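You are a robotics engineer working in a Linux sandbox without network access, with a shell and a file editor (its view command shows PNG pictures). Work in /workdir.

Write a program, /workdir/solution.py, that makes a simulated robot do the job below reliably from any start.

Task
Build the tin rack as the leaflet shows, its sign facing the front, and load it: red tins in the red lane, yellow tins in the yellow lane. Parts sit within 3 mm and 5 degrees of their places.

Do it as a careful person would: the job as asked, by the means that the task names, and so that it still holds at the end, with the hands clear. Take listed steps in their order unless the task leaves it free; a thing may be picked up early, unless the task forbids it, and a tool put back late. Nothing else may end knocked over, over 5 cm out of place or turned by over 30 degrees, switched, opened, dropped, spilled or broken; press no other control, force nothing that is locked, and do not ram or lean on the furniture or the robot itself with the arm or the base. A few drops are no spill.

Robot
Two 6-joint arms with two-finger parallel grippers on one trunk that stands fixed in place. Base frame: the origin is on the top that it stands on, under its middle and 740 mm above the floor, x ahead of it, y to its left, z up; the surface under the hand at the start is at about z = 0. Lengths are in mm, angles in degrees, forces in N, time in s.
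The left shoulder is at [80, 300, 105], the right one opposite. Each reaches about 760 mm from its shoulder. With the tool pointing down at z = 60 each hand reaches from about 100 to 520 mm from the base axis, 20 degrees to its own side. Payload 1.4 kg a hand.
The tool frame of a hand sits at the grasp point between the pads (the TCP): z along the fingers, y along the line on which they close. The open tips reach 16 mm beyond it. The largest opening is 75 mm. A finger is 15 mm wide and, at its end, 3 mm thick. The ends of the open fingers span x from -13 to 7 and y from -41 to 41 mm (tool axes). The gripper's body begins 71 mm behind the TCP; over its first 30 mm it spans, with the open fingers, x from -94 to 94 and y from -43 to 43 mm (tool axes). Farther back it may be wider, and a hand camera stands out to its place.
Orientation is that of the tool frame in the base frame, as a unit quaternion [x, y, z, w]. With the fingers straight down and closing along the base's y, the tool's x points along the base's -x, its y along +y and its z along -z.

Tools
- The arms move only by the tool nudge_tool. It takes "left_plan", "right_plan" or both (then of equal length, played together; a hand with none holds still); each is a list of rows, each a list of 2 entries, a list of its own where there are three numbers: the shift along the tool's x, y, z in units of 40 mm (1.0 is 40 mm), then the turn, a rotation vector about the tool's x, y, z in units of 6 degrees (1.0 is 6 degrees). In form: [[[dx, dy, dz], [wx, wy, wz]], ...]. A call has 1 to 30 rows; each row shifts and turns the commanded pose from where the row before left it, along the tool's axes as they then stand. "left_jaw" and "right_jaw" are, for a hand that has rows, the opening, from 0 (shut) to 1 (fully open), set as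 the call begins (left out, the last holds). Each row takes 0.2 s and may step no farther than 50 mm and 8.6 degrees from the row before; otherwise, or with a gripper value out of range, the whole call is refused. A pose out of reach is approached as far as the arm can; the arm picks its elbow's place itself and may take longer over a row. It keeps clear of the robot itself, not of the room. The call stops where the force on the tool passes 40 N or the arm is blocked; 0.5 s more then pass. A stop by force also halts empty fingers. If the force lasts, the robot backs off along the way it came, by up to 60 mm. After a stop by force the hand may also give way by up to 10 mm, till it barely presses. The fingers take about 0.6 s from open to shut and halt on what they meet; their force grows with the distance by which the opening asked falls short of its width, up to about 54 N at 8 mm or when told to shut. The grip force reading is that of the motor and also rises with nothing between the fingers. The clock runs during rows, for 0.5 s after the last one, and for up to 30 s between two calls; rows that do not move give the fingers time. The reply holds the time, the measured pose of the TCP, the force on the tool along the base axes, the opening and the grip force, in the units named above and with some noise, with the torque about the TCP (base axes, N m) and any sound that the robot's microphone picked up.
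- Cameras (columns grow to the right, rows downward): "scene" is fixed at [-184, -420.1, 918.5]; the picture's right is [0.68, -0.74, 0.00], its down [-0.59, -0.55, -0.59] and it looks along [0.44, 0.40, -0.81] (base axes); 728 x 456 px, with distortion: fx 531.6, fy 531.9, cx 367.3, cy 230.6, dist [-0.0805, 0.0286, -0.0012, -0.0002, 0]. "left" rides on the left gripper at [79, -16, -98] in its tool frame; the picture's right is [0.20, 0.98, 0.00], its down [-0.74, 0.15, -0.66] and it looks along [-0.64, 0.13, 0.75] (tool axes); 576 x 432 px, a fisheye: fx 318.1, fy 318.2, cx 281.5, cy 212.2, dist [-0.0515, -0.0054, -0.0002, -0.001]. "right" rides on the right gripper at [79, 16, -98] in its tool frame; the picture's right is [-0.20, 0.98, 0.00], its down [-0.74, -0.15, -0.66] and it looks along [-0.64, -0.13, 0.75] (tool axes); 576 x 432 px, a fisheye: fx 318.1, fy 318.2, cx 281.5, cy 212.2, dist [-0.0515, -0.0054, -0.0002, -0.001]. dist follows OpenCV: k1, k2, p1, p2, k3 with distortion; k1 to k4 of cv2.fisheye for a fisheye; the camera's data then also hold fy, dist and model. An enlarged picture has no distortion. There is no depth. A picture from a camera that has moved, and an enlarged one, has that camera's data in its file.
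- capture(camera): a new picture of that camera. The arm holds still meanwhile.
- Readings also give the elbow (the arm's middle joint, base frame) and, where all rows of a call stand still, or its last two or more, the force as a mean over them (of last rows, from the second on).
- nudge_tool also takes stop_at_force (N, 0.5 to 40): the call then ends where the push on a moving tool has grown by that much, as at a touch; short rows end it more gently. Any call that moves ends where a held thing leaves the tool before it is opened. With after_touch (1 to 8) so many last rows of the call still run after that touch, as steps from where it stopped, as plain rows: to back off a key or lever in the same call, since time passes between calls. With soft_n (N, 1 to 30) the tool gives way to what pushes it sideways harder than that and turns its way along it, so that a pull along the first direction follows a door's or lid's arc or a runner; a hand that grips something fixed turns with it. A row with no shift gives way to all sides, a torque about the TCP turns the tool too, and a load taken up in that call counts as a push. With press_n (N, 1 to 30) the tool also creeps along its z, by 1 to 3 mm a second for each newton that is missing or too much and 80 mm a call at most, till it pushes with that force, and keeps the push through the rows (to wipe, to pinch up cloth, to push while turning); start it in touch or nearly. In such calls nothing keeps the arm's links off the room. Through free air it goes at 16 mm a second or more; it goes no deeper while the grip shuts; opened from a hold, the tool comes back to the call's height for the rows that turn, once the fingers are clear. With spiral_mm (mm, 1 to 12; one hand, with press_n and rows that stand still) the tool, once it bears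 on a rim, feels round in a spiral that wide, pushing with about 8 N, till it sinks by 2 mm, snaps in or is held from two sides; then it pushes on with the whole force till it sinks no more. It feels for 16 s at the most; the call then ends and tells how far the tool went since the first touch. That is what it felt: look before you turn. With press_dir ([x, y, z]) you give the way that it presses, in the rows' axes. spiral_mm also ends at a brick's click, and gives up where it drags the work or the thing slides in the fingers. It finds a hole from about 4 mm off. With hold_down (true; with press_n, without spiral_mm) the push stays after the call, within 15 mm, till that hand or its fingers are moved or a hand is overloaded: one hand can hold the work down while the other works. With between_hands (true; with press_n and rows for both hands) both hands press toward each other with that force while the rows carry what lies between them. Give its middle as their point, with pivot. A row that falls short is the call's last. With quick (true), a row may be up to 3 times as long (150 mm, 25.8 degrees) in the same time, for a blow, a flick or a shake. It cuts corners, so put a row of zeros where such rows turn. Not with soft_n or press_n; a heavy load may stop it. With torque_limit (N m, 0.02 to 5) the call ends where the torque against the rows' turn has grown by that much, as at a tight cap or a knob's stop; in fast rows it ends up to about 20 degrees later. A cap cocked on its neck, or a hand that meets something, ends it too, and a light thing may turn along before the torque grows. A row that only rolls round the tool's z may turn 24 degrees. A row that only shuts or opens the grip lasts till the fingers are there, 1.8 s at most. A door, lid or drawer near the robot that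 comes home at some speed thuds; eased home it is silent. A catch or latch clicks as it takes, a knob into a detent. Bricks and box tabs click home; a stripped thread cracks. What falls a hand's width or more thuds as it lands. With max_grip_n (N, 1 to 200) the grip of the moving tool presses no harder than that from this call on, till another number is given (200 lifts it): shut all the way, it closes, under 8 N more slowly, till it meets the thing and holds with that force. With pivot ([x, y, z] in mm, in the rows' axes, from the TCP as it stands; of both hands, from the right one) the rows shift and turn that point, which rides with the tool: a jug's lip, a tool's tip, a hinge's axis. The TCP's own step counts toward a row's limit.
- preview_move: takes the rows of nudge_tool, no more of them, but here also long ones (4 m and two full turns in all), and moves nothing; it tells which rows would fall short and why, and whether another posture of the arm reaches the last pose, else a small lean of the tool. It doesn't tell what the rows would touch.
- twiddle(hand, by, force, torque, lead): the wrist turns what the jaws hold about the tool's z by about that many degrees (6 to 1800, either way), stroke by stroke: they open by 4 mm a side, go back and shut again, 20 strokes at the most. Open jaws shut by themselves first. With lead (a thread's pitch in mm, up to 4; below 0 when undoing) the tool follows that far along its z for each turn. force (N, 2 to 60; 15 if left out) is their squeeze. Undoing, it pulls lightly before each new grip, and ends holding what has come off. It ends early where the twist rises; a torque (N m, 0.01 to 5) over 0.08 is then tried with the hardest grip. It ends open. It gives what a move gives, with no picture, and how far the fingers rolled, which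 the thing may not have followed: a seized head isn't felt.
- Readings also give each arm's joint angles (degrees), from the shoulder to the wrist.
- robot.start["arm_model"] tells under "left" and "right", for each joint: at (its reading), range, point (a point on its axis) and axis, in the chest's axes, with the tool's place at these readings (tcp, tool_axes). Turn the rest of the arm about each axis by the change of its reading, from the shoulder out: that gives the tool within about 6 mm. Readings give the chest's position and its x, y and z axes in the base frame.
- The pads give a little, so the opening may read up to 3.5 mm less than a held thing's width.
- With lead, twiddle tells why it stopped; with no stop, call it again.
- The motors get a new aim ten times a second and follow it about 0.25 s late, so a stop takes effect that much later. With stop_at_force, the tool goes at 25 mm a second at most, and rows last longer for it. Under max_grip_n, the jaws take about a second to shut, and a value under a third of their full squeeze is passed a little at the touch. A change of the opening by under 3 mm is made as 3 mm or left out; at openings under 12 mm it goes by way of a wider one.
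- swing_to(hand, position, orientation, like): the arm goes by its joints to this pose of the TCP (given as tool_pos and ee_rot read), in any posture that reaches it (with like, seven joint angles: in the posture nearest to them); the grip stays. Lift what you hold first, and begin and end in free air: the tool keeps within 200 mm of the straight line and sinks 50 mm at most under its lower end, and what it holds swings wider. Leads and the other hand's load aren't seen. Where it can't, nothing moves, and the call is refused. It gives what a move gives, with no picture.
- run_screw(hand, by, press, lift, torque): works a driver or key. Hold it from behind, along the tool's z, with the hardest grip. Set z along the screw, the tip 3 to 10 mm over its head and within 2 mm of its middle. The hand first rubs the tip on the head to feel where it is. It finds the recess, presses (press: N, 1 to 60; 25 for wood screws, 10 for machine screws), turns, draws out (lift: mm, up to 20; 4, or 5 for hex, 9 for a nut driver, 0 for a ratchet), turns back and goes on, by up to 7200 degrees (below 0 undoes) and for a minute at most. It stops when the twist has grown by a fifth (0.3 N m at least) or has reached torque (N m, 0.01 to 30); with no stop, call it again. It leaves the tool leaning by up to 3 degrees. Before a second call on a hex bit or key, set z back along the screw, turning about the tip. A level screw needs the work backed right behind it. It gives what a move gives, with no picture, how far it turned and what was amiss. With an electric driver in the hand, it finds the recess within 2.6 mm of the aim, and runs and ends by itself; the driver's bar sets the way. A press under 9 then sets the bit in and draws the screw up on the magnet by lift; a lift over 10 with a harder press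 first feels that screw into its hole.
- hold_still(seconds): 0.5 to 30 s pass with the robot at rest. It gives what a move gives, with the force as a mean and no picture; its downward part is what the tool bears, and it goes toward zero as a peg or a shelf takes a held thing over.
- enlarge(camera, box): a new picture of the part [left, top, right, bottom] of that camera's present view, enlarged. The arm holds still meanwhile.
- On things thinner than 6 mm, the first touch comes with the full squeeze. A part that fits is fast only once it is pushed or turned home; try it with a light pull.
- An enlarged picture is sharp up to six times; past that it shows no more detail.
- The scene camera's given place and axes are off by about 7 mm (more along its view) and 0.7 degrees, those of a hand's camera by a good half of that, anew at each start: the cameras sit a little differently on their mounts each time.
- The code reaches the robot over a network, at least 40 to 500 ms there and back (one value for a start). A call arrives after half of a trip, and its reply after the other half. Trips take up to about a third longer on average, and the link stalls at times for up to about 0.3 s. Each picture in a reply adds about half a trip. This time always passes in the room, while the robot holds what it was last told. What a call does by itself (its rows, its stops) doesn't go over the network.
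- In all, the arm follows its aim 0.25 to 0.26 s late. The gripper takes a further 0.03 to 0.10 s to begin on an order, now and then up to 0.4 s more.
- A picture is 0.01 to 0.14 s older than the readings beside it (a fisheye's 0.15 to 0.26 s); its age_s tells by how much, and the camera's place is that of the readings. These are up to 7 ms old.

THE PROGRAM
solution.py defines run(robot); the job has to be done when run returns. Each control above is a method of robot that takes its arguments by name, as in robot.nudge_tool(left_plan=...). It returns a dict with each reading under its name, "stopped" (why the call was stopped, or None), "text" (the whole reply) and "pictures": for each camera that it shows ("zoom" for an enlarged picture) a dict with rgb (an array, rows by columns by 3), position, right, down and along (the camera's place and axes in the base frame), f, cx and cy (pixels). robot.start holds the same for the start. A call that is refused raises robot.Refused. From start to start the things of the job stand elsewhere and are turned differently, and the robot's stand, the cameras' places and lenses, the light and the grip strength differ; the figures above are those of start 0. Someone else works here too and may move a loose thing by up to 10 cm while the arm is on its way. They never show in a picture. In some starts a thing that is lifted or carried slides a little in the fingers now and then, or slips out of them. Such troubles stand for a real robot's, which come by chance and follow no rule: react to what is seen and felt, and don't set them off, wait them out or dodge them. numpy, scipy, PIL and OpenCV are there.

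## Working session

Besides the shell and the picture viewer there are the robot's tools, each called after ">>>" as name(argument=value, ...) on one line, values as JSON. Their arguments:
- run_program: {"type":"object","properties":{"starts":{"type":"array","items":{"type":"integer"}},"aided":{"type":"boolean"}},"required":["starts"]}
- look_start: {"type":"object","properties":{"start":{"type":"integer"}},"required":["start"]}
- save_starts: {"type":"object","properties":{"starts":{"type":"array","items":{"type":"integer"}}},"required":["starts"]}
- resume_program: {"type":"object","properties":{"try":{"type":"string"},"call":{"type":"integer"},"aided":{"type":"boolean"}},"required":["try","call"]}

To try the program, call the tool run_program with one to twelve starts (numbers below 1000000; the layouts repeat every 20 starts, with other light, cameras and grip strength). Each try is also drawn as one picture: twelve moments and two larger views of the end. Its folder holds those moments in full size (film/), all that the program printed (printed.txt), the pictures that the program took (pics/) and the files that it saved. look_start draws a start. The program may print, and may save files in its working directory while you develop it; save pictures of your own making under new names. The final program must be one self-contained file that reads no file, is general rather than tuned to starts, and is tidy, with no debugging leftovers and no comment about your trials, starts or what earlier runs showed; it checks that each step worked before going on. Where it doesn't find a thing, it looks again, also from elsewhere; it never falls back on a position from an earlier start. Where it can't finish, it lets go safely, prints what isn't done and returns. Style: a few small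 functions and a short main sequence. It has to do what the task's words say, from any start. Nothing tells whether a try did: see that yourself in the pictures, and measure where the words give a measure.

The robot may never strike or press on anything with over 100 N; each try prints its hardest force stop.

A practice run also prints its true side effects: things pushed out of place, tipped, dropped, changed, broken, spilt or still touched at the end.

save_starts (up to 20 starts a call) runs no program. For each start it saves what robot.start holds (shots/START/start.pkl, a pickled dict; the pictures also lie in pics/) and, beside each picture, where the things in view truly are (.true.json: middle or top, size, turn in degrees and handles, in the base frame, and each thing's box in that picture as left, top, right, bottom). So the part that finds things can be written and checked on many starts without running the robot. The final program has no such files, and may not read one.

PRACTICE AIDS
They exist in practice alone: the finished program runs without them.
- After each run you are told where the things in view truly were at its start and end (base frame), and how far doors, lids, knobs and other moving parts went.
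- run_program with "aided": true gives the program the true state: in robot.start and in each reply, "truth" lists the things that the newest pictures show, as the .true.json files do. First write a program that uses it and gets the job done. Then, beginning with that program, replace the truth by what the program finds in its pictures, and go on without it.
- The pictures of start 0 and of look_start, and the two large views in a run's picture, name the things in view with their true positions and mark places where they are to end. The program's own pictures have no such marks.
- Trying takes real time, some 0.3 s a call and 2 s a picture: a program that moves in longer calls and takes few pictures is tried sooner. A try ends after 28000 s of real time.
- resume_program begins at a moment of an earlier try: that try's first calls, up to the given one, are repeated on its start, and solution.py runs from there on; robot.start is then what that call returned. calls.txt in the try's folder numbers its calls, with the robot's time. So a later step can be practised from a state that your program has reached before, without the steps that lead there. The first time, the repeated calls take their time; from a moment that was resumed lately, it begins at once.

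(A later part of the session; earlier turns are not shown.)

```bash
cd /workdir; ls; wc -l src/*
```

```text
build.py
bundle.py
cadfit.py
cal1.pkl
cfg.txt
col.pkl
core.py
corr0.npy
dev.py
devlib.py
devrun.py
dry.py
dryall.sh
exp5.py
exp6.py
exp_cad.py
exp_fric.py
exp_r.py
exp_rep.py
exp_survey.py
exp_wall.py
fit0.py
kin0.py
lg.sh
mont.py
pics
plan_test.py
rect.py
refit.py
runs
shots
sm.sh
solution.py
src
src_v1
src_v2
src_v3
start0
t1.py
t10.py
t11.py
t12.py
t13.py
t14.py
t15.py
t16.py
t17.py
t18.py
t19.py
t2.py
t20.py
t21.py
t22.py
t3.py
t4.py
t5.py
t6.py
t7.py
t8.py
t9.py
tins.pkl
v
zoomfit.py
  101 src/a_geom.py
  184 src/b_shapes.py
  198 src/c_vision.py
  104 src/d_world.py
  179 src/e_arm.py
  123 src/f_plan.py
  131 src/g_look.py
  298 src/h_grip.py
  157 src/i_job.py
 1475 total
```

```bash
cd /workdir; cat src/a_geom.py src/b_shapes.py src/c_vision.py
```

```text
from collections import namedtuple
from contextlib import suppress
from functools import lru_cache, partial
from itertools import islice, product

import cv2
import numpy as np
from scipy.linalg import block_diag, eigh
from scipy.sparse.csgraph import dijkstra
from scipy.spatial import ConvexHull
from scipy.spatial.distance import cdist
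from scipy.spatial.transform import Rotation as Rot

X, Y, Z = np.eye(3)


def shift(x=0.0, y=0.0, z=0.0):
    T = np.eye(4)
    T[:3, 3] = x, y, z
    return T


def turn(axis, degrees):
    T = np.eye(4)
    T[:3, :3] = cv2.Rodrigues(np.radians(degrees) * np.asarray(axis, float))[0]
    return T


def pose_of(v):
    """Pose from [x, y, z in mm, rotation vector in degrees]."""
    return shift(*v[:3]) @ turn(v[3:6], 1.0)


def vector_of(T):
    return np.r_[T[:3, 3], Rot.from_matrix(T[:3, :3]).as_rotvec(degrees=True)]


def inv(T):
    return np.linalg.inv(T)


def apply(T, points):
    return np.asarray(points, float) @ T[:3, :3].T + T[:3, 3]


def heading(T):
    return np.degrees(np.arctan2(T[1, 0], T[0, 0]))


def wrap(degrees):
    return (degrees + 180.0) % 360.0 - 180.0


def blend(A, B, s):
    """The pose a share s of the way from A to B."""
    return A @ pose_of(s * vector_of(inv(A) @ B))


DOWN = turn(Y, 180)
SHOULDER = {"left": np.array([60.0, 300.0, 105.0]), "right": np.array([60.0, -300.0, 105.0])}
SHOULDER_OUT, UPPER_ARM, FOREARM, FOREARM_BEND, WRIST = 20.0, 264.05, 252.2, 13.75, 74.0
HAND = np.array([44.0, 0.0, 166.3])
LIMITS = np.array([[-140, 140], [-88, 118], [28, 175], [-88, 88], [-88, 88], [-118, 118]], float)


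def links(side, q):
    """The frames after each joint; the last is the tool's."""
    steps = [shift(*SHOULDER[side]) @ turn(Z, q[0]),
             shift(x=SHOULDER_OUT) @ turn(Y, q[1]),
             shift(z=UPPER_ARM) @ turn(Y, q[2] - FOREARM_BEND),
             shift(z=FOREARM) @ turn(Y, q[3] + FOREARM_BEND - 180),
             shift(z=-WRIST) @ turn(X, q[4]),
             turn(Z, q[5]) @ DOWN @ shift(*HAND)]
    for i in range(1, 6):
        steps[i] = steps[i - 1] @ steps[i]
    return steps


def tool_at(side, q):
    return links(side, q)[-1]


def joints_for(side, T):
    """Joint angles that give the tool pose T, and the degrees left to the nearest limit."""
    w = apply(T, -HAND) - SHOULDER[side]
    yaw = np.degrees(np.arctan2(w[1], w[0]))
    M = turn(Z, -yaw) @ T @ DOWN
    pitch, roll = np.arctan2(M[0, 2], M[2, 2]), np.arcsin(np.clip(-M[1, 2], -1, 1))
    spin = np.arctan2(M[1, 0], M[1, 1])
    r = np.hypot(w[0], w[1]) + WRIST * np.sin(pitch) - SHOULDER_OUT
    h = w[2] + WRIST * np.cos(pitch)
    c = (r * r + h * h - UPPER_ARM ** 2 - FOREARM ** 2) / (2 * UPPER_ARM * FOREARM)
    bend = np.arccos(np.clip(c, -1, 1))
    lean = np.arctan2(r, h) - np.arctan2(FOREARM * np.sin(bend), UPPER_ARM + FOREARM * np.cos(bend))
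    lean, bend, pitch, roll, spin = np.degrees([lean, bend, pitch, roll, spin])
    q = np.array([yaw, lean, bend + FOREARM_BEND, pitch + 180 - lean - bend - FOREARM_BEND, roll, spin])
    return q, room_of(q)


def room_of(q):
    return min((q - LIMITS[:, 0]).min(), (LIMITS[:, 1] - q).min())


# ---------------------------------------------------------------- shapes of the parts

def hull(points):
    """The bounding planes (outward normal, offset) of the convex solid round the points."""
    return np.unique(ConvexHull(points).equations.round(5), axis=0)


def corners(xs, ys, zs):
    return np.array([(x, y, z) for x in xs for y in ys for z in zs], float)


def dots(a, b, step):
    n = max(1, int(np.linalg.norm(np.subtract(b, a)) / step))
    return a + (np.arange(n)[:, None] + 0.5) / n * np.subtract(b, a)


class Shape:
    """A thing in its own frame: x along its length, z up.

    edges: rows of point, direction and the normals of the two faces that meet there, each as long
    as its face is wide. solids: convex pieces. rim: points for keeping clear. painted: how far from
    its middle the faces have its colour.
    """

    def __init__(self, name, colour=None):
        self.name, self.colour, self.painted, self.round, self.thickness = name, colour, 0.0, False, 0.0
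        self.edges, self.solids, self.rim = np.zeros((0, 12)), [], np.zeros((0, 3))

    def edge(self, a, b, face, other, step=3.0):
        along = np.subtract(b, a) / np.linalg.norm(np.subtract(b, a))
        self.edges = np.vstack([self.edges] + [np.r_[p, along, face, other] for p in dots(a, b, step)])

    def outline(self, x0, x1, y0, y1, z):
        ring = [(x0, y0, z), (x1, y0, z), (x1, y1, z), (x0, y1, z)]
        for a, b in zip(ring, ring[1:] + ring[:1]):
            self.edge(a, b, 99 * Z, 99 * Z, 4.0)

    def solid(self, points):
        self.solids.append(hull(points))
        self.rim = np.vstack([self.rim, points])
        return self

    def foot(self, length, inset):
        """The tapered lowest millimetres of a part that goes into the base. Its edges count only as outlines."""
        signs = np.array([(-1, -1, 0), (1, -1, 0), (1, 1, 0), (-1, 1, 0)])
        upper = signs * (length / 2, self.thickness / 2, 0) + FOOT * Z
        lower = upper - signs * (*inset, 0) - FOOT * Z
        for i, out in enumerate((-X, -Y, X, Y)):
            taper = (FOOT * out - inset[i % 2] * Z) / 99
            self.edge(upper[i - 1], upper[i], 9 * out, taper)
            self.edge(lower[i - 1], lower[i], -Z, taper)
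        return self.solid(np.vstack([upper, lower]))

    def add(self, other, at):
        self.edges = np.vstack([self.edges, other.edges + np.r_[at, np.zeros(9)]])
        self.solids += [planes @ shift(*-np.array(at)) for planes in other.solids]
        self.rim = np.vstack([self.rim, other.rim + at])


def prism(name, colour, profile, thickness, pieces):
    """A board cut to an anticlockwise profile in x and z; pieces are convex parts of that profile."""
    shape, half = Shape(name, colour), thickness / 2 * Y
    shape.painted, shape.thickness = 0.0 if colour == "cream" else np.inf, thickness
    ring = np.array([(x, 0, z) for x, z in profile], float)
    sides = np.roll(ring, -1, 0) - ring
    faces = np.cross(Y, sides)
    for i, (a, side, face) in enumerate(zip(ring, sides, faces)):
        if np.linalg.norm(side) > 5 and not a[2] == a[2] + side[2] == FOOT:
            for s in (-1, 1):
                shape.edge(a + s * half, a + side + s * half, 25 * s * Y, face * thickness / np.linalg.norm(face))
        if a[2] != FOOT and np.cross(sides[i - 1], side)[1] < -0.5 * np.linalg.norm(side) * np.linalg.norm(sides[i - 1]):
            shape.edge(a - 0.8 * half, a + 0.8 * half, faces[i - 1], face, 2.0)
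        shape.rim = np.vstack([shape.rim, dots(a - half, a + side - half, 20), dots(a + half, a + side + half, 20)])
    for piece in pieces:
        shape.solid([(x, y, z) for x, z in piece for y in (-half[1], half[1])])
    return shape


def notch(x, mouth, depth):
    """A notch with a lead-in, run through from +x to -x when it is cut downward (depth below 0)."""
    s = -np.sign(depth)
    side = [(5.3, mouth), (3.45, mouth - s * 4), (3.45, mouth + depth)]
    return [(x + s * w, z) for w, z in side] + [(x - s * w, z) for w, z in side[::-1]]


def box2(x0, x1, z0, z1):
    return [(x0, z0), (x1, z0), (x1, z1), (x0, z1)]


def base_shape():
    shape = Shape("base", "blue").solid(corners((-100, 100), (-122, 122), (0, TOP)))
    shape.thickness = PITCH - 35.4
    shape.rim = np.vstack([corners((-100, 100), np.linspace(-122, 122, 13), (0, TOP)), corners(range(-80, 81, 20), (-122, 122), (0, TOP))])
    shape.outline(-100, 100, -122.2, 122, TOP)
    shape.outline(-70.6, 70.6, SIGN_Y - 1.8, SIGN_Y + 1.8, TOP)
    for x in (-PITCH, 0, PITCH):
        shape.outline(x - 3.4, x + 3.4, WALL_Y - 85.9, WALL_Y + 85.9, TOP)
    for x in (-PITCH / 2, PITCH / 2):
        shape.outline(x - 17.7, x + 17.7, RAMP_Y - 76.7, RAMP_Y + 76.7, TOP)
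        shape.outline(x - 30.2, x + 30.2, -102.9, -76.5, TOP)
    return shape


def wall_shape():
    profile = ([(-85, FOOT), (85, FOOT), (85, TAB), (105, TAB), (105, HIGH)] + notch(NOTCH, HIGH, -12) + [(74, HIGH), (-66, LOW)]
               + notch(-NOTCH, LOW, -12) + [(-105, LOW), (-105, TAB), (-85, TAB)])
    pieces = [box2(-85, 85, FOOT, TAB + 1), box2(-105, 105, TAB, LOW), [(-66, LOW), (105, LOW - 1), (105, HIGH), (74, HIGH)]]
    return prism("wall", "wood", profile, 6, pieces).foot(170, (1.5, 1.5))


def bar_shape():
    notches = [point for x in (-PITCH, 0, PITCH) for point in notch(x, 0, 16)]
    return prism("cross bar", "green", [(-98, 0)] + notches + [(98, 0), (98, 36), (-98, 36)], 6, [box2(-98, 98, 0, 36)])


def sign_shape():
    return prism("sign", "cream", box2(-70, 70, FOOT, 36), 3, [box2(-70, 70, FOOT, 36)]).foot(140, (1.5, 0.7))


def ramp_shape():
    profile = [(-76, FOOT), (76, FOOT), (76, RAMP_HIGH), (-76, RAMP_LOW)]
    return prism("ramp", "brown", profile, 34, [profile]).foot(152, (1.5, 1.5))


def tin_shape(colour):
    """A tin about its middle; its edges are those of the paper label and the outlines of its two beads."""
    shape = Shape(colour + " tin", colour)
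    shape.painted, shape.round, shape.thickness = LABEL + 1, True, 2 * TIN_R
    out = [np.array([0, np.cos(a), np.sin(a)]) for a in np.radians(np.arange(0, 360, 7.5))]
    for before, n, after in zip(np.roll(out, 1, 0), out, np.roll(out, -1, 0)):
        shape.edge(LABEL_R * n - LABEL * X, LABEL_R * n + LABEL * X, (before + n) / 99, (n + after) / 99)
        for s in (-1, 1):
            shape.edge(LABEL_R * n + s * LABEL * X, LABEL_R * after + s * LABEL * X, 8 * n, 8 * n)
            across = [np.cos(a) * n + np.sin(a) * s * X for a in np.radians(np.arange(-15, 76, 15))]
            for inner, m, outer in zip(across[::2], across[1::2], across[2::2]):
                point = (RIM_R - BEAD) * n + (RIM_X - BEAD) * s * X + BEAD * m
                shape.edge(point + before - after, point + after - before, inner / 99, outer / 99, 9.0)
    return shape.solid([LABEL_R * n + x * X for n in out[::3] for x in (-35, 35)])


def board_shape(loaded):
    """The parts board with its rails, bare or with the six plates standing in them."""
    shape = Shape("parts board", "green").solid(corners((-140, 140), (-135, 135), (0, BOARD)))
    shape.outline(-140, 140, -135, 135, BOARD)
    for plate, y in PLATES:
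        shape.solid(corners((-60, 60), (y - 8, y + 8), (0, BOARD + (20 if plate is WALL else 12))))
        if loaded:
            shape.add(plate, (0, y, BOARD))
    return shape


@lru_cache(None)
def hand_shape(opening):
    """The gripper in the tool frame; its edges are the fingers' outlines."""
    shape = Shape("hand")
    for s in (-1, 1):
        front = [(x, s * (opening / 2 + t), z) for x, t, z in FINGER_FRONT]
        back = [(x, s * (opening / 2 + 0.7), z) for x, z in FINGER_BACK]
        for line in (front, back):
            for a, b in zip(line, line[1:]):
                shape.edge(a, b, 0 * Z, 0 * Z, 2.5)
        cuts = [corners((x, 7), (s * opening / 2, s * (opening / 2 + t)), [z]) for x, t, z in FINGER_CUTS]
        for a, b in zip(cuts, cuts[1:]):
            shape.solid(np.vstack([a, (a + b) / 2, b]))
    shape.solid(corners((-86, -40, 8), (-50, -25, 0, 25, 50), (-68, -110)))
    shape.rim = np.vstack([shape.rim, CAMERA_BOX, corners((-80, -8), (-35, 35), (-150, -200))])
    return shape


TOP, BOARD, PITCH, WALL_Y, RAMP_Y, SIGN_Y = 21.0, 9.0, 80.0, 9.5, 5.5, -111.85
FOOT, TAB, LOW, HIGH, NOTCH = 3.0, 9.3, 59.2, 83.0, 92.0
RAMP_LOW, RAMP_HIGH, TIN_R, LABEL_R, LABEL = 16.0, 32.0, 26.5, 26.0, 30.5
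RIM_R, RIM_X, BEAD = 26.5, 35.0, 1.3
FINGER_FRONT = [(6.07, 3.56, 12), (6.32, 4.8, 4), (6.58, 6.18, -5), (6.83, 7.7, -14), (7.08, 11.25, -23),
                (7.33, 14.72, -32), (7.59, 18.21, -41), (7.84, 21.69, -50)]
FINGER_BACK = [(-9.52, 12), (-14.87, 6), (-19.75, 0), (-25.05, -8), (-30.44, -16), (-37.53, -26)]
FINGER_CUTS = [(-7, 3, 16), (-20, 5.5, 0), (-29, 7.7, -14), (-48, 18, -40), (-80, 25, -68)]
CAMERA_BOX = corners((65, 95), (-30, 0, 30), (-84, -112))
BASE, WALL, BAR, SIGN, RAMP = base_shape(), wall_shape(), bar_shape(), sign_shape(), ramp_shape()
TINS = {colour: tin_shape(colour) for colour in ("red", "yellow")}
PLATES = [(SIGN, -115), (BAR, -69), (BAR, -23), (WALL, 23), (WALL, 69), (WALL, 115)]
KIT, BARE_BOARD = board_shape(True), board_shape(False)


# ---------------------------------------------------------------- pictures and edges

def sample(image, uv):
    uv = uv.astype(np.float32)
    return cv2.remap(image, uv[..., 0], uv[..., 1], cv2.INTER_LINEAR, borderMode=cv2.BORDER_REPLICATE)


COLOURS = {"blue": [(-1, 1, 0.06), (0, 1, -0.14)], "green": [(-1, 0, 0.12), (0, -1, 0.16)],
           "red": [(1, 0.7, 0.36)], "yellow": [(-1.5, -1, 0.42), (1, 0, 0.0)],
           "brown": [(1, 0.45, 0.12), (0, -1, 0.26), (-1, -0.7, -0.3)], "wood": [(0, -1, 0.24), (1, 0, 0.02), (0, 1, -1.2)],
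           "cream": [(1, 0, -0.08), (-1, 0, -0.35), (0, 1, -0.5), (0, -1, 0.0)]}


def likeness(rgb, colour):
    """From 0 to 1, how well pixels lie within a colour's bounds on log red over green and log blue over green."""
    r, g, b = np.moveaxis(np.log(rgb + 2), -1, 0)
    inside = np.min([u * (r - g) + v * (b - g) - bound for u, v, bound in COLOURS[colour]], 0)
    return np.clip(inside / 0.08 + 0.5, 0, 1)


class Picture:
    """A picture of a hand camera, whole (fisheye) or enlarged (no distortion)."""

    def __init__(self, data):
        self.image = cv2.GaussianBlur(data["rgb"].astype(np.float32), (0, 0), 0.7)
        self.f, self.centre = np.array([data["f"], data.get("fy", data["f"])]), np.array([data["cx"], data["cy"]])
        self.dist = data["dist"] if data.get("model") == "fisheye" else None
        self.pose = shift(*data["position"])
        self.pose[:3, :3] = Rot.from_matrix(np.c_[data["right"], data["down"], data["along"]]).as_matrix()

    def project(self, points):
        r = np.hypot(points[..., 0], points[..., 1]) + 1e-9
        a = np.minimum(np.arctan2(r, points[..., 2]), 1.4)
        radius = np.tan(a) if self.dist is None else a * np.polyval(np.r_[self.dist[::-1], 1], a * a)
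        return points[..., :2] * (radius / r)[..., None] * self.f + self.centre

    def shows(self, points):
        uv = self.project(points)
        inside = (uv > 4).all(-1) & (uv < np.array(self.image.shape[1::-1]) - 5).all(-1)
        return inside & (points[..., 2] > 0.54 * np.linalg.norm(points, axis=-1))


def hidden(points, solids):
    """Which points, in the camera's frame, lie behind one of the solids: (pose, planes, margin) each."""
    covered = np.zeros(len(points), bool)
    for T, planes, margin in solids:
        normals = planes[:, :3] @ T[:3, :3].T
        at_lens = planes[:, 3] - normals @ T[:3, 3] - margin
        slope = points @ normals.T + 1e-12
        reach = -at_lens / slope
        covered |= np.where(slope < 0, reach, 0).max(1) < np.minimum(np.where(slope > 0, reach, 1).min(1), 1)
    return covered


def facing_edges(picture, shape, M):
    """The edge samples that would show if nothing were in the way, with the shape at M in the camera's frame."""
    edges = shape.edges
    to_lens = inv(M)[:3, 3] - edges[:, :3]
    scale = picture.f[0] / (to_lens ** 2).sum(1)
    a, b = (to_lens * edges[:, 6:9]).sum(1) * scale, (to_lens * edges[:, 9:]).sum(1) * scale
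    edges = edges[(a * b <= 0) | (np.minimum(a, b) > 3)]
    own = [] if shape.name == "hand" else [(M, planes, -0.4) for planes in shape.solids]
    return edges[~hidden(apply(M, edges[:, :3]), own)]


def seen_edges(picture, shape, M, solids):
    edges = facing_edges(picture, shape, M)
    edges = edges[picture.shows(apply(M, edges[:, :3]))]
    return edges[~hidden(apply(M, edges[:, :3]), solids)]


def edge_motion(picture, M, edges):
    """Each edge sample's pixel, the way along and across it, and how a small move of the shape shifts it across."""
    points = apply(M, edges[:, :3])
    uv = picture.project(points)
    G = np.stack([picture.project(points + 0.1 * M[:3, i]) - uv for i in range(3)], -1) * 10
    along = np.einsum("nij,nj->ni", G, edges[:, 3:6])
    along /= np.linalg.norm(along, axis=1, keepdims=True) + 1e-9
    across = along[:, ::-1] * [-1, 1]
    g = np.einsum("ni,nij->nj", across, G)
    return uv, along, across, np.c_[g, np.radians(np.cross(edges[:, :3], g))]


def edge_profiles(picture, shape, M, edges, reach, step):
    """Contrast across each edge sample, counting only where the shape's colour is on the inner side."""
    uv, along, across, J = edge_motion(picture, M, edges)
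    offsets = np.arange(-reach - step, reach + 1.1 * step, step)
    line = uv[:, None] + offsets[:, None] * across[:, None]
    colours = sum(sample(picture.image, line + a * along[:, None]) for a in (-1.5, 0, 1.5)) / 3
    contrast = np.linalg.norm(colours[:, 2:] - colours[:, :-2], axis=2) / (2 * step)
    if shape.painted:
        to_lens, faces = inv(M)[:3, 3] - edges[:, :3], (edges[:, 6:9], edges[:, 9:])
        outline = (to_lens * faces[0]).sum(1) * (to_lens * faces[1]).sum(1) < 0
        outward = (J[:, :3] * sum(n / np.linalg.norm(n, axis=1, keepdims=True) for n in faces)).sum(1) * outline
        before, after = (likeness(sample(picture.image, line[:, 1:-1] + d * across[:, None]), shape.colour) for d in (-2, 2))
        coloured = np.maximum(before * (outward >= 0)[:, None], after * (outward <= 0)[:, None])
        contrast *= np.where(abs(edges[:, :1]) < shape.painted, 0.1 + 0.9 * coloured, 0.5)
    return offsets[1:-1], contrast, J


def search_pose(picture, shape, guess, cov, solids, rng):
    """The pose with the most contrast along the shape's edges, among ever closer random draws."""
    M, root, W = guess, np.linalg.cholesky(cov), inv(cov)
    for _ in range(6):
        edges = seen_edges(picture, shape, M, solids)
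        edges = edges[::len(edges) // 250 + 1]
        if len(edges) < 8:
            break
        _, contrast, J = edge_profiles(picture, shape, M, edges, 60, 1.0)
        spread = np.sqrt(((J @ root) ** 2).sum(1).mean())
        if spread < 0.5:
            break
        blur = np.clip(spread / 4, 0.7, 4)
        gain = cv2.GaussianBlur(contrast / (contrast + 8), (1, 2 * int(3 * blur) + 1)[::-1], blur)
        gain -= cv2.blur(gain, (2 * int(4 * blur) + 5, 1))
        draws = np.vstack([np.zeros(6), rng.standard_normal((3000, 6)) @ root.T])
        score = gain[np.arange(len(J)), np.clip(np.rint(draws @ J.T).astype(int) + 60, 0, 120)].mean(1)
        total = draws + vector_of(inv(guess) @ M)
        M = M @ pose_of(draws[np.argmax(score - 0.002 / blur * ((total @ W) * total).sum(1))])
        root = root @ np.linalg.cholesky(inv(np.eye(6) + root.T @ J.T @ J @ root / len(J) / (0.3 * spread) ** 2))
    return M


Fit = namedtuple("Fit", "pose information gradient share support count cover")


def refine_pose(picture, shape, M, guess, cov, solids):
    """Robust least squares from the shape's edges to the nearest edges of the picture."""
    W = inv(cov)
    for reach in (4, 3, 2, 2):
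        edges = seen_edges(picture, shape, M, solids)
        if len(edges) < 8:
            return Fit(guess, np.zeros((6, 6)), np.zeros(6), 0.0, 0.0, 0, 0.0)
        offsets, contrast, J = edge_profiles(picture, shape, M, edges, reach + 1, 0.5)
        inner = contrast[:, 1:-1]
        peaks = inner * (inner >= contrast[:, :-2]) * (inner >= contrast[:, 2:])
        k = (peaks * np.exp(-0.5 * (offsets[1:-1] / reach) ** 2)).argmax(1) + 1
        a, b, c = (contrast[np.arange(len(k)), k + i] for i in (-1, 0, 1))
        found = offsets[k] + np.clip(0.25 * (a - c) / np.minimum(a - 2 * b + c, -1e-6), -0.5, 0.5)
        strength = b / (b + 8) * (peaks.max(1) > 2.5)
        step, start = np.zeros(6), vector_of(inv(guess) @ M)
        for _ in range(6):
            w = strength / (1 + ((found - J @ step) / (0.25 * reach + 0.1)) ** 2) ** 2 / EDGE_NOISE ** 2
            H = J.T @ (J * w[:, None])
            step = np.linalg.solve(H + W, J.T @ (w * found) - W @ start)
        M = M @ pose_of(step)
    error = found - J @ step
    hits = (abs(error) < max(1, 0.3 * np.median(np.linalg.norm(J[:, :3], axis=1)))) & (strength > 0)
    floor = 1.5 * np.mean(J[:, :3] ** 2) * np.eye(6)
    support = eigh(J[hits].T @ J[hits] + floor, J.T @ J + floor, eigvals_only=True)[0]
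    return Fit(M, H, J.T @ (w * error), hits.mean(), support, len(edges), len(edges) / len(facing_edges(picture, shape, M)))


def merit(fit):
    return (2 * fit.share + fit.support) / 3 * fit.cover ** 0.3


def sound(fit, least, sure=0.95):
    """Enough edges match, and either they pin the pose down in every direction or nearly all of them match."""
    return fit.count >= 20 and fit.share >= least and (fit.support >= 0.3 or fit.share >= sure)


def fit_shape(picture, shape, guess, cov, solids):
    """The best of several fits; with a wide doubt they set out from poses drawn at random."""
    rng, fits = np.random.default_rng(0), [refine_pose(picture, shape, guess, guess, cov, solids)]
    wide = np.trace(cov[3:, 3:]) > 100
    while len(fits) < 2 or len(fits) < (24 if wide else 5) and max(min(fit.share, fit.support + 0.3) for fit in fits) < 0.86:
        start = guess @ pose_of(rng.multivariate_normal(np.zeros(6), cov)) if wide and len(fits) > 1 else guess
        found = search_pose(picture, shape, start, cov * (0.3 if wide else 1), solids, rng)
        fits.append(refine_pose(picture, shape, found, guess, cov, solids))
    return max(fits, key=merit)


def sightings(picture, camera, solids, colour, patches, level):
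    """Places and headings, best first, where rectangles (y, length, width) at a height stand out in a colour."""
    xs, ys = np.arange(60, 740, 4), np.arange(-640, 700, 4)
    points = apply(inv(camera), corners(xs, ys, [level]))
    likely = likeness(sample(picture.image, picture.project(points).reshape(len(xs), -1, 2)), colour)
    clear = (picture.shows(points) & ~hidden(points, solids) & (np.linalg.norm(points, axis=1) < 700)).reshape(likely.shape)
    view, near = np.where(clear, likely, 0.25).astype(np.float32), corners(*[np.arange(-180, 181, 4)] * 2, [0])
    scores = []
    for yaw in range(0, 180, 5):
        x, y, _ = apply(turn(Z, -yaw), near).T.reshape(3, 91, 91)
        outside = np.min([np.maximum(abs(x) - length / 2, abs(y - at) - width / 2) for at, length, width in patches], 0)
        inner, ring = outside <= 0, (outside > 5) & (outside < 18)
        scores.append(cv2.filter2D(view, -1, inner / inner.sum() - ring / ring.sum()))
    best, yaws, found = np.max(scores, 0), 5 * np.argmax(scores, 0), []
    while best.max() > 0.25 and len(found) < 6:
        i, j = np.unravel_index(best.argmax(), best.shape)
        found.append(shift(xs[i], ys[j]) @ turn(Z, yaws[i, j]))
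        x, y, _ = abs(apply(inv(found[-1]), corners(xs, ys, [0])).T.reshape(3, *best.shape))
        best[(x < 0.7 * patches[0][1]) & (y < max(0.7 * patches[0][2], 20))] = 0
    return found


EDGE_NOISE = 0.8
```

```bash
cd /workdir; cat src/d_world.py src/e_arm.py
```

```text
# ---------------------------------------------------------------- what is known of arms and parts

class World:
    """One Kalman filter over the arms' errors and the poses of the parts."""

    def __init__(self, robot):
        self.robot, self.x, self.P, self.parts, self.troubles = robot, np.zeros(0), np.zeros((0, 0)), [], 0
        self.left, self.right = Arm(self, "left"), Arm(self, "right")
        self.arms, self.surroundings = (self.left, self.right), standing_things()

    def unknowns(self, sigmas):
        index = len(self.x) + np.arange(len(sigmas))
        self.x, self.P = np.r_[self.x, np.zeros(len(sigmas))], block_diag(self.P, np.diag(np.square(sigmas)))
        return index

    def forget(self, index, keep, sigmas):
        """Keep only a share of what is known of some unknowns, and add new doubt."""
        keep = np.broadcast_to(keep, len(index))
        self.x[index] *= keep
        self.P[index] *= keep[:, None]
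        self.P[:, index] *= keep
        self.P[index, index] += np.square(sigmas)

    def linearise(self, relation, index, x):
        M = relation(x)
        J = np.zeros((6, len(x)))
        for i in index:
            J[:, i] = vector_of(inv(M) @ relation(x + 0.01 * (np.arange(len(x)) == i))) * 100
        return M, J

    def relation(self, eye, thing):
        return (lambda x: inv(eye.camera(x)) @ thing.pose(x)), np.unique(np.r_[eye.chain(), eye.mount_error, thing.chain()])

    def expect(self, eye, thing):
        """The pose of a thing in a hand camera's frame, and its covariance."""
        M, J = self.linearise(*self.relation(eye, thing), self.x)
        return M, J @ self.P @ J.T + 1e-4 * np.eye(6)

    def learn(self, eye, thing, fit):
        damp = inv(np.eye(6) + fit.information @ FIT_FLOOR)
        H, g, x = damp @ fit.information, damp @ fit.gradient, self.x
        for _ in range(3):
            M, J = self.linearise(*self.relation(eye, thing), x)
            K = self.P @ J.T @ inv(np.eye(6) + H @ J @ self.P @ J.T)
            x = self.x + K @ (g - H @ (vector_of(inv(fit.pose) @ M) - J @ (x - self.x)))
        P = self.P - K @ H @ J @ self.P
        self.x, self.P = x, (P + P.T) / 2

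    def blockers(self, eye, thing):
        """The solids that may hide a thing from a camera, in that camera's frame."""
        to_camera = inv(eye.camera())
        others = [other for other in self.parts + list(self.arms) if other is not thing and other.known]
        margins = [1.5 if other in self.arms else 0.0 if other.shape is BASE else 0.8 for other in others]
        poses = [to_camera @ other.pose() for other in others]
        solids = [(T, planes, m) for other, T, m in zip(others, poses, margins) for planes in other.shape.solids]
        return solids + [(to_camera, planes, 0.0) for planes in limbs(eye.other.side, eye.other.q + eye.other.errors())]

    def measure(self, eye, picture, thing):
        return fit_shape(picture, thing.shape, *self.expect(eye, thing), self.blockers(eye, thing))

    def see(self, eye, picture, thing, least=0.6, doubts=(), sure=0.95):
        """Fit a thing in a picture and learn from it. If it isn't where expected, allow each of the doubts in turn."""
        before = self.P.copy()
        for sigmas in (None,) + tuple(doubts):
            if sigmas is not None:
                thing.doubt(sigmas)
            guess, cov = self.expect(eye, thing)
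            fit = self.measure(eye, picture, thing)
            off = vector_of(inv(guess) @ fit.pose)
            if sound(fit, least, sure) and off @ inv(cov + FIT_FLOOR * 9) @ off < 30:
                self.learn(eye, thing, fit)
                return True
            least = max(least, 0.72)
        self.P = before
        return False


FIT_FLOOR = np.diag([0.1, 0.1, 0.1, 0.04, 0.04, 0.04]) ** 2


class Part:
    """A thing of the job. Its pose is kept relative to what carries it: the table, the base or a hand."""

    def __init__(self, world, shape):
        self.world, self.shape, self.known, self.parent, self.anchor = world, shape, False, None, np.eye(4)
        self.error, self.origin = world.unknowns(np.ones(6)), None
        world.parts.append(self)

    def chain(self):
        return np.r_[self.error, self.parent.chain()] if self.parent else self.error

    def pose(self, x=None):
        x = self.world.x if x is None else x
        return (self.parent.pose(x) if self.parent else np.eye(4)) @ self.anchor @ pose_of(x[self.error])

    def put(self, T, sigmas, parent=None):
        """Start afresh from the pose T in the robot's frame."""
        self.known, self.parent, self.anchor = True, parent, inv(parent.pose()) @ T if parent else T
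        self.world.forget(self.error, 0, sigmas)

    def doubt(self, sigmas):
        self.world.forget(self.error, 1, sigmas)


class Mishap(Exception):
    """A step did not go as planned."""


class Arm:
    """An arm with its gripper and camera. Poses are true ones: the joints' errors are allowed for."""
    known = True

    def __init__(self, world, side):
        self.world, self.side, self.q = world, side, None
        self.offset = world.unknowns([1.5, 1.5, 1.5, 1.5, 1.5, 3.5])
        self.play = world.unknowns(PLAY)
        self.mount_error = world.unknowns([2.5, 2.5, 4.5, 0.3, 0.3, 0.3])
        self.note(world.robot.start)
        self.park = self.aim = self.sent = self.q
        self.sag, self.friction, self.way = np.zeros((3, 6))
        self.lens = Picture(world.robot.start["pictures"][side])
        self.mount = inv(tool_at(side, self.q)) @ self.lens.pose

    @property
    def other(self):
        return next(arm for arm in self.world.arms if arm is not self)

    @property
    def load(self):
        return next((part for part in self.world.parts if part.parent is self), None)

    def load_points(self):
        """Points on what the hand holds, in the tool's frame."""
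        return apply(inv(self.pose()) @ self.load.pose(), self.load.shape.rim) if self.load else np.zeros((0, 3))

    def note(self, reply):
        T = shift(*reply[self.side + "_tool_pos"])
        T[:3, :3] = Rot.from_quat(reply[self.side + "_ee_rot"]).as_matrix()
        self.moved_to(T)
        self.opening = reply[self.side + "_finger_gap"]
        self.shape = hand_shape(round(self.opening * 2) / 2)

    def moved_to(self, reading):
        q = joints_for(self.side, reading)[0]
        if self.q is not None:
            travel = np.maximum(abs(q - self.q) - 0.1, 0)
            keep = np.exp(-travel / 15)
            self.world.forget(self.play, keep, np.hypot(PLAY * np.sqrt(1 - keep ** 2), 0.5 * np.minimum(travel, PLAY)))
        self.q = q

    def chain(self):
        return np.r_[self.offset, self.play]

    def errors(self, x=None):
        x = self.world.x if x is None else x
        return x[self.offset] + x[self.play]

    def pose(self, x=None):
        return tool_at(self.side, self.q + self.errors(x))

    def camera(self, x=None):
        x = self.world.x if x is None else x
        return self.pose(x) @ self.mount @ pose_of(x[self.mount_error])

    def joints(self, T):
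        """The readings at which the tool truly has the pose T."""
        return joints_for(self.side, T)[0] - self.errors()

    def nearest(self, T):
        """The same; but where the wrist can't bend that far the tool leans outward, and out of reach it comes nearer."""
        for _ in range(60):
            q = self.joints(T)
            at, outward = shift(*T[:3, 3]), turn(Z, q[0])
            if q[2] < LIMITS[2, 0] + 2:
                T = shift(*-(0.3 + 0.25 * (LIMITS[2, 0] + 2 - q[2])) * outward[:3, 0]) @ T
            elif q[3] > LIMITS[3, 1] - 2.9:
                T = at @ turn(outward[:3, 1], 0.4 * (LIMITS[3, 1] - 3 - q[3])) @ inv(at) @ T
            else:
                break
        return np.clip(q, LIMITS[:, 0] + 2, LIMITS[:, 1] - 2)

    def rows(self, path):
        """The rows that take the command through a list of joint readings."""
        poses = [tool_at(self.side, q) for q in [self.sent] + path]
        steps = [vector_of(inv(a) @ b) for a, b in zip(poses, poses[1:])]
        return [[(v[:3] / 40).tolist(), (v[3:] / 6).tolist()] for v in steps]

    def follow(self, route, opening=None, touching=False):
        """Move by the joints through a list of readings, with the joints' sag and friction made up for."""
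        jaw, commands = {} if opening is None else {self.side + "_jaw": opening / 75}, []
        for q in route:
            self.way, self.aim = np.where(abs(q - self.aim) > 0.03, np.sign(q - self.aim), self.way), q
            commands.append(np.clip(q + self.sag + self.friction * self.way, LIMITS[:, 0] + 1, LIMITS[:, 1] - 1))
        path = self.stations(commands)
        for i in range(0, len(path), 30):
            reply = self.world.robot.nudge_tool(**{self.side + "_plan": self.rows(path[i:i + 30])}, **jaw)
            for arm in self.world.arms:
                arm.note(reply)
            self.sent = path[i:i + 30][-1]
            if reply["stopped"] or abs(self.q + self.sag - self.sent).max() > 6:
                log("SYNC", reply["stopped"], self.sent, self.sag, self.q)
                self.aim, self.sent, self.sag = self.q, self.q, np.zeros(6)
                raise Mishap(reply["stopped"] or "the arm fell short of its aim")
        if not touching:
            self.sag = np.clip(self.sag + 0.7 * (self.aim - self.q), -4, 4)

    def feel_friction(self):
        """Turn all joints a little to and fro and see how far they trail."""
        start, lags = self.aim, []
        for way in (1, -1, 1, -1):
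            self.follow([start + 1.5 * way * np.array([1, -1, 1, 1, 1, 1])] * 2, touching=True)
            lags.append((self.aim - self.q) * self.way)
        self.friction = np.clip(0.85 * np.mean(lags, 0), 0, 1)
        log("friction", self.friction)

    def stations(self, route):
        path = [self.sent]
        for q in route:
            path += stations(self.side, path[-1], q)
        return path[1:]

    def swing(self, route, **options):
        """The same, with a pause at the end to settle."""
        self.follow(route + route[-1:], **options)

    def line(self, T, step=15.0, **options):
        """Move the tool straight to the pose T."""
        here = tool_at(self.side, self.aim + self.errors())
        n = int(np.linalg.norm(T[:3, 3] - here[:3, 3]) / step) + 1
        self.swing([self.nearest(blend(here, T, (i + 1) / n)) for i in range(n)], **options)

    def apart(self, a, b):
        """How far the load's places lie apart at two joint readings; height counts less."""
        off = apply(tool_at(self.side, a), self.load_points()) - apply(tool_at(self.side, b), self.load_points())
        return np.linalg.norm(off * (1, 1, 0.35), axis=1).max()

    def hover(self, goal):
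        """Come down on the readings goal, each joint always from the same side, till the load is in place."""
        away = self.nearest(shift(z=10) @ tool_at(self.side, goal + self.errors())) - goal
        away = np.where(abs(away) > abs(RUN_UP), away, np.where(abs(away) > 0.2, np.copysign(RUN_UP, away), RUN_UP))
        for within in (0.6, 0.8, 1.0, 1.2):
            self.swing([goal + away, goal + away, goal + away / 2, goal])
            log("hover", round(self.apart(self.q, goal), 2), self.q - goal)
            if self.apart(self.q, goal) < within:
                return

    def jaw(self, opening):
        """Open or shut the fingers with the arm at ease where it is."""
        self.aim, self.way = self.q, np.zeros(6)
        self.follow([self.q] * 3, opening, touching=True)

    def snap(self, points=None):
        """A picture; given points, one enlarged round them."""
        robot = self.world.robot
        if points is None:
            picture = Picture(robot.capture(camera=self.side)["pictures"][self.side])
        else:
            size = np.array(self.lens.image.shape[1::-1])
            uv = np.clip(self.lens.project(apply(inv(self.camera()), points)), 0, size)
            half = np.clip(np.ptp(uv, axis=0).max() / 2 + 10, 45, 170)
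            middle = np.clip((uv.min(0) + uv.max(0)) / 2, half, size - half)
            picture = Picture(robot.enlarge(camera=self.side, box=np.r_[middle - half, middle + half].tolist())["pictures"]["zoom"])
        self.moved_to(picture.pose @ inv(self.mount))
        return picture


PLAY = np.array([0.2, 0.25, 0.25, 0.2, 0.15, 0.2])
RUN_UP = np.array([0.8, -0.8, 0.8, 0.8, -1.3, 1.2])


def stations(side, a, b):
    """Joint readings from a (left out) to b, no more than 36 mm and 7.2 degrees apart at the tool."""
    n = 1
    while True:
        path = [a + (b - a) * i / n for i in range(n + 1)]
        poses = [tool_at(side, q) for q in path]
        moves = np.array([vector_of(inv(p) @ q) for p, q in zip(poses, poses[1:])])
        worst = max(np.linalg.norm(moves[:, :3], axis=1).max() / 36, np.linalg.norm(moves[:, 3:], axis=1).max() / 7.2)
        if worst <= 1:
            return path[1:]
        n = int(n * worst) + 1
```

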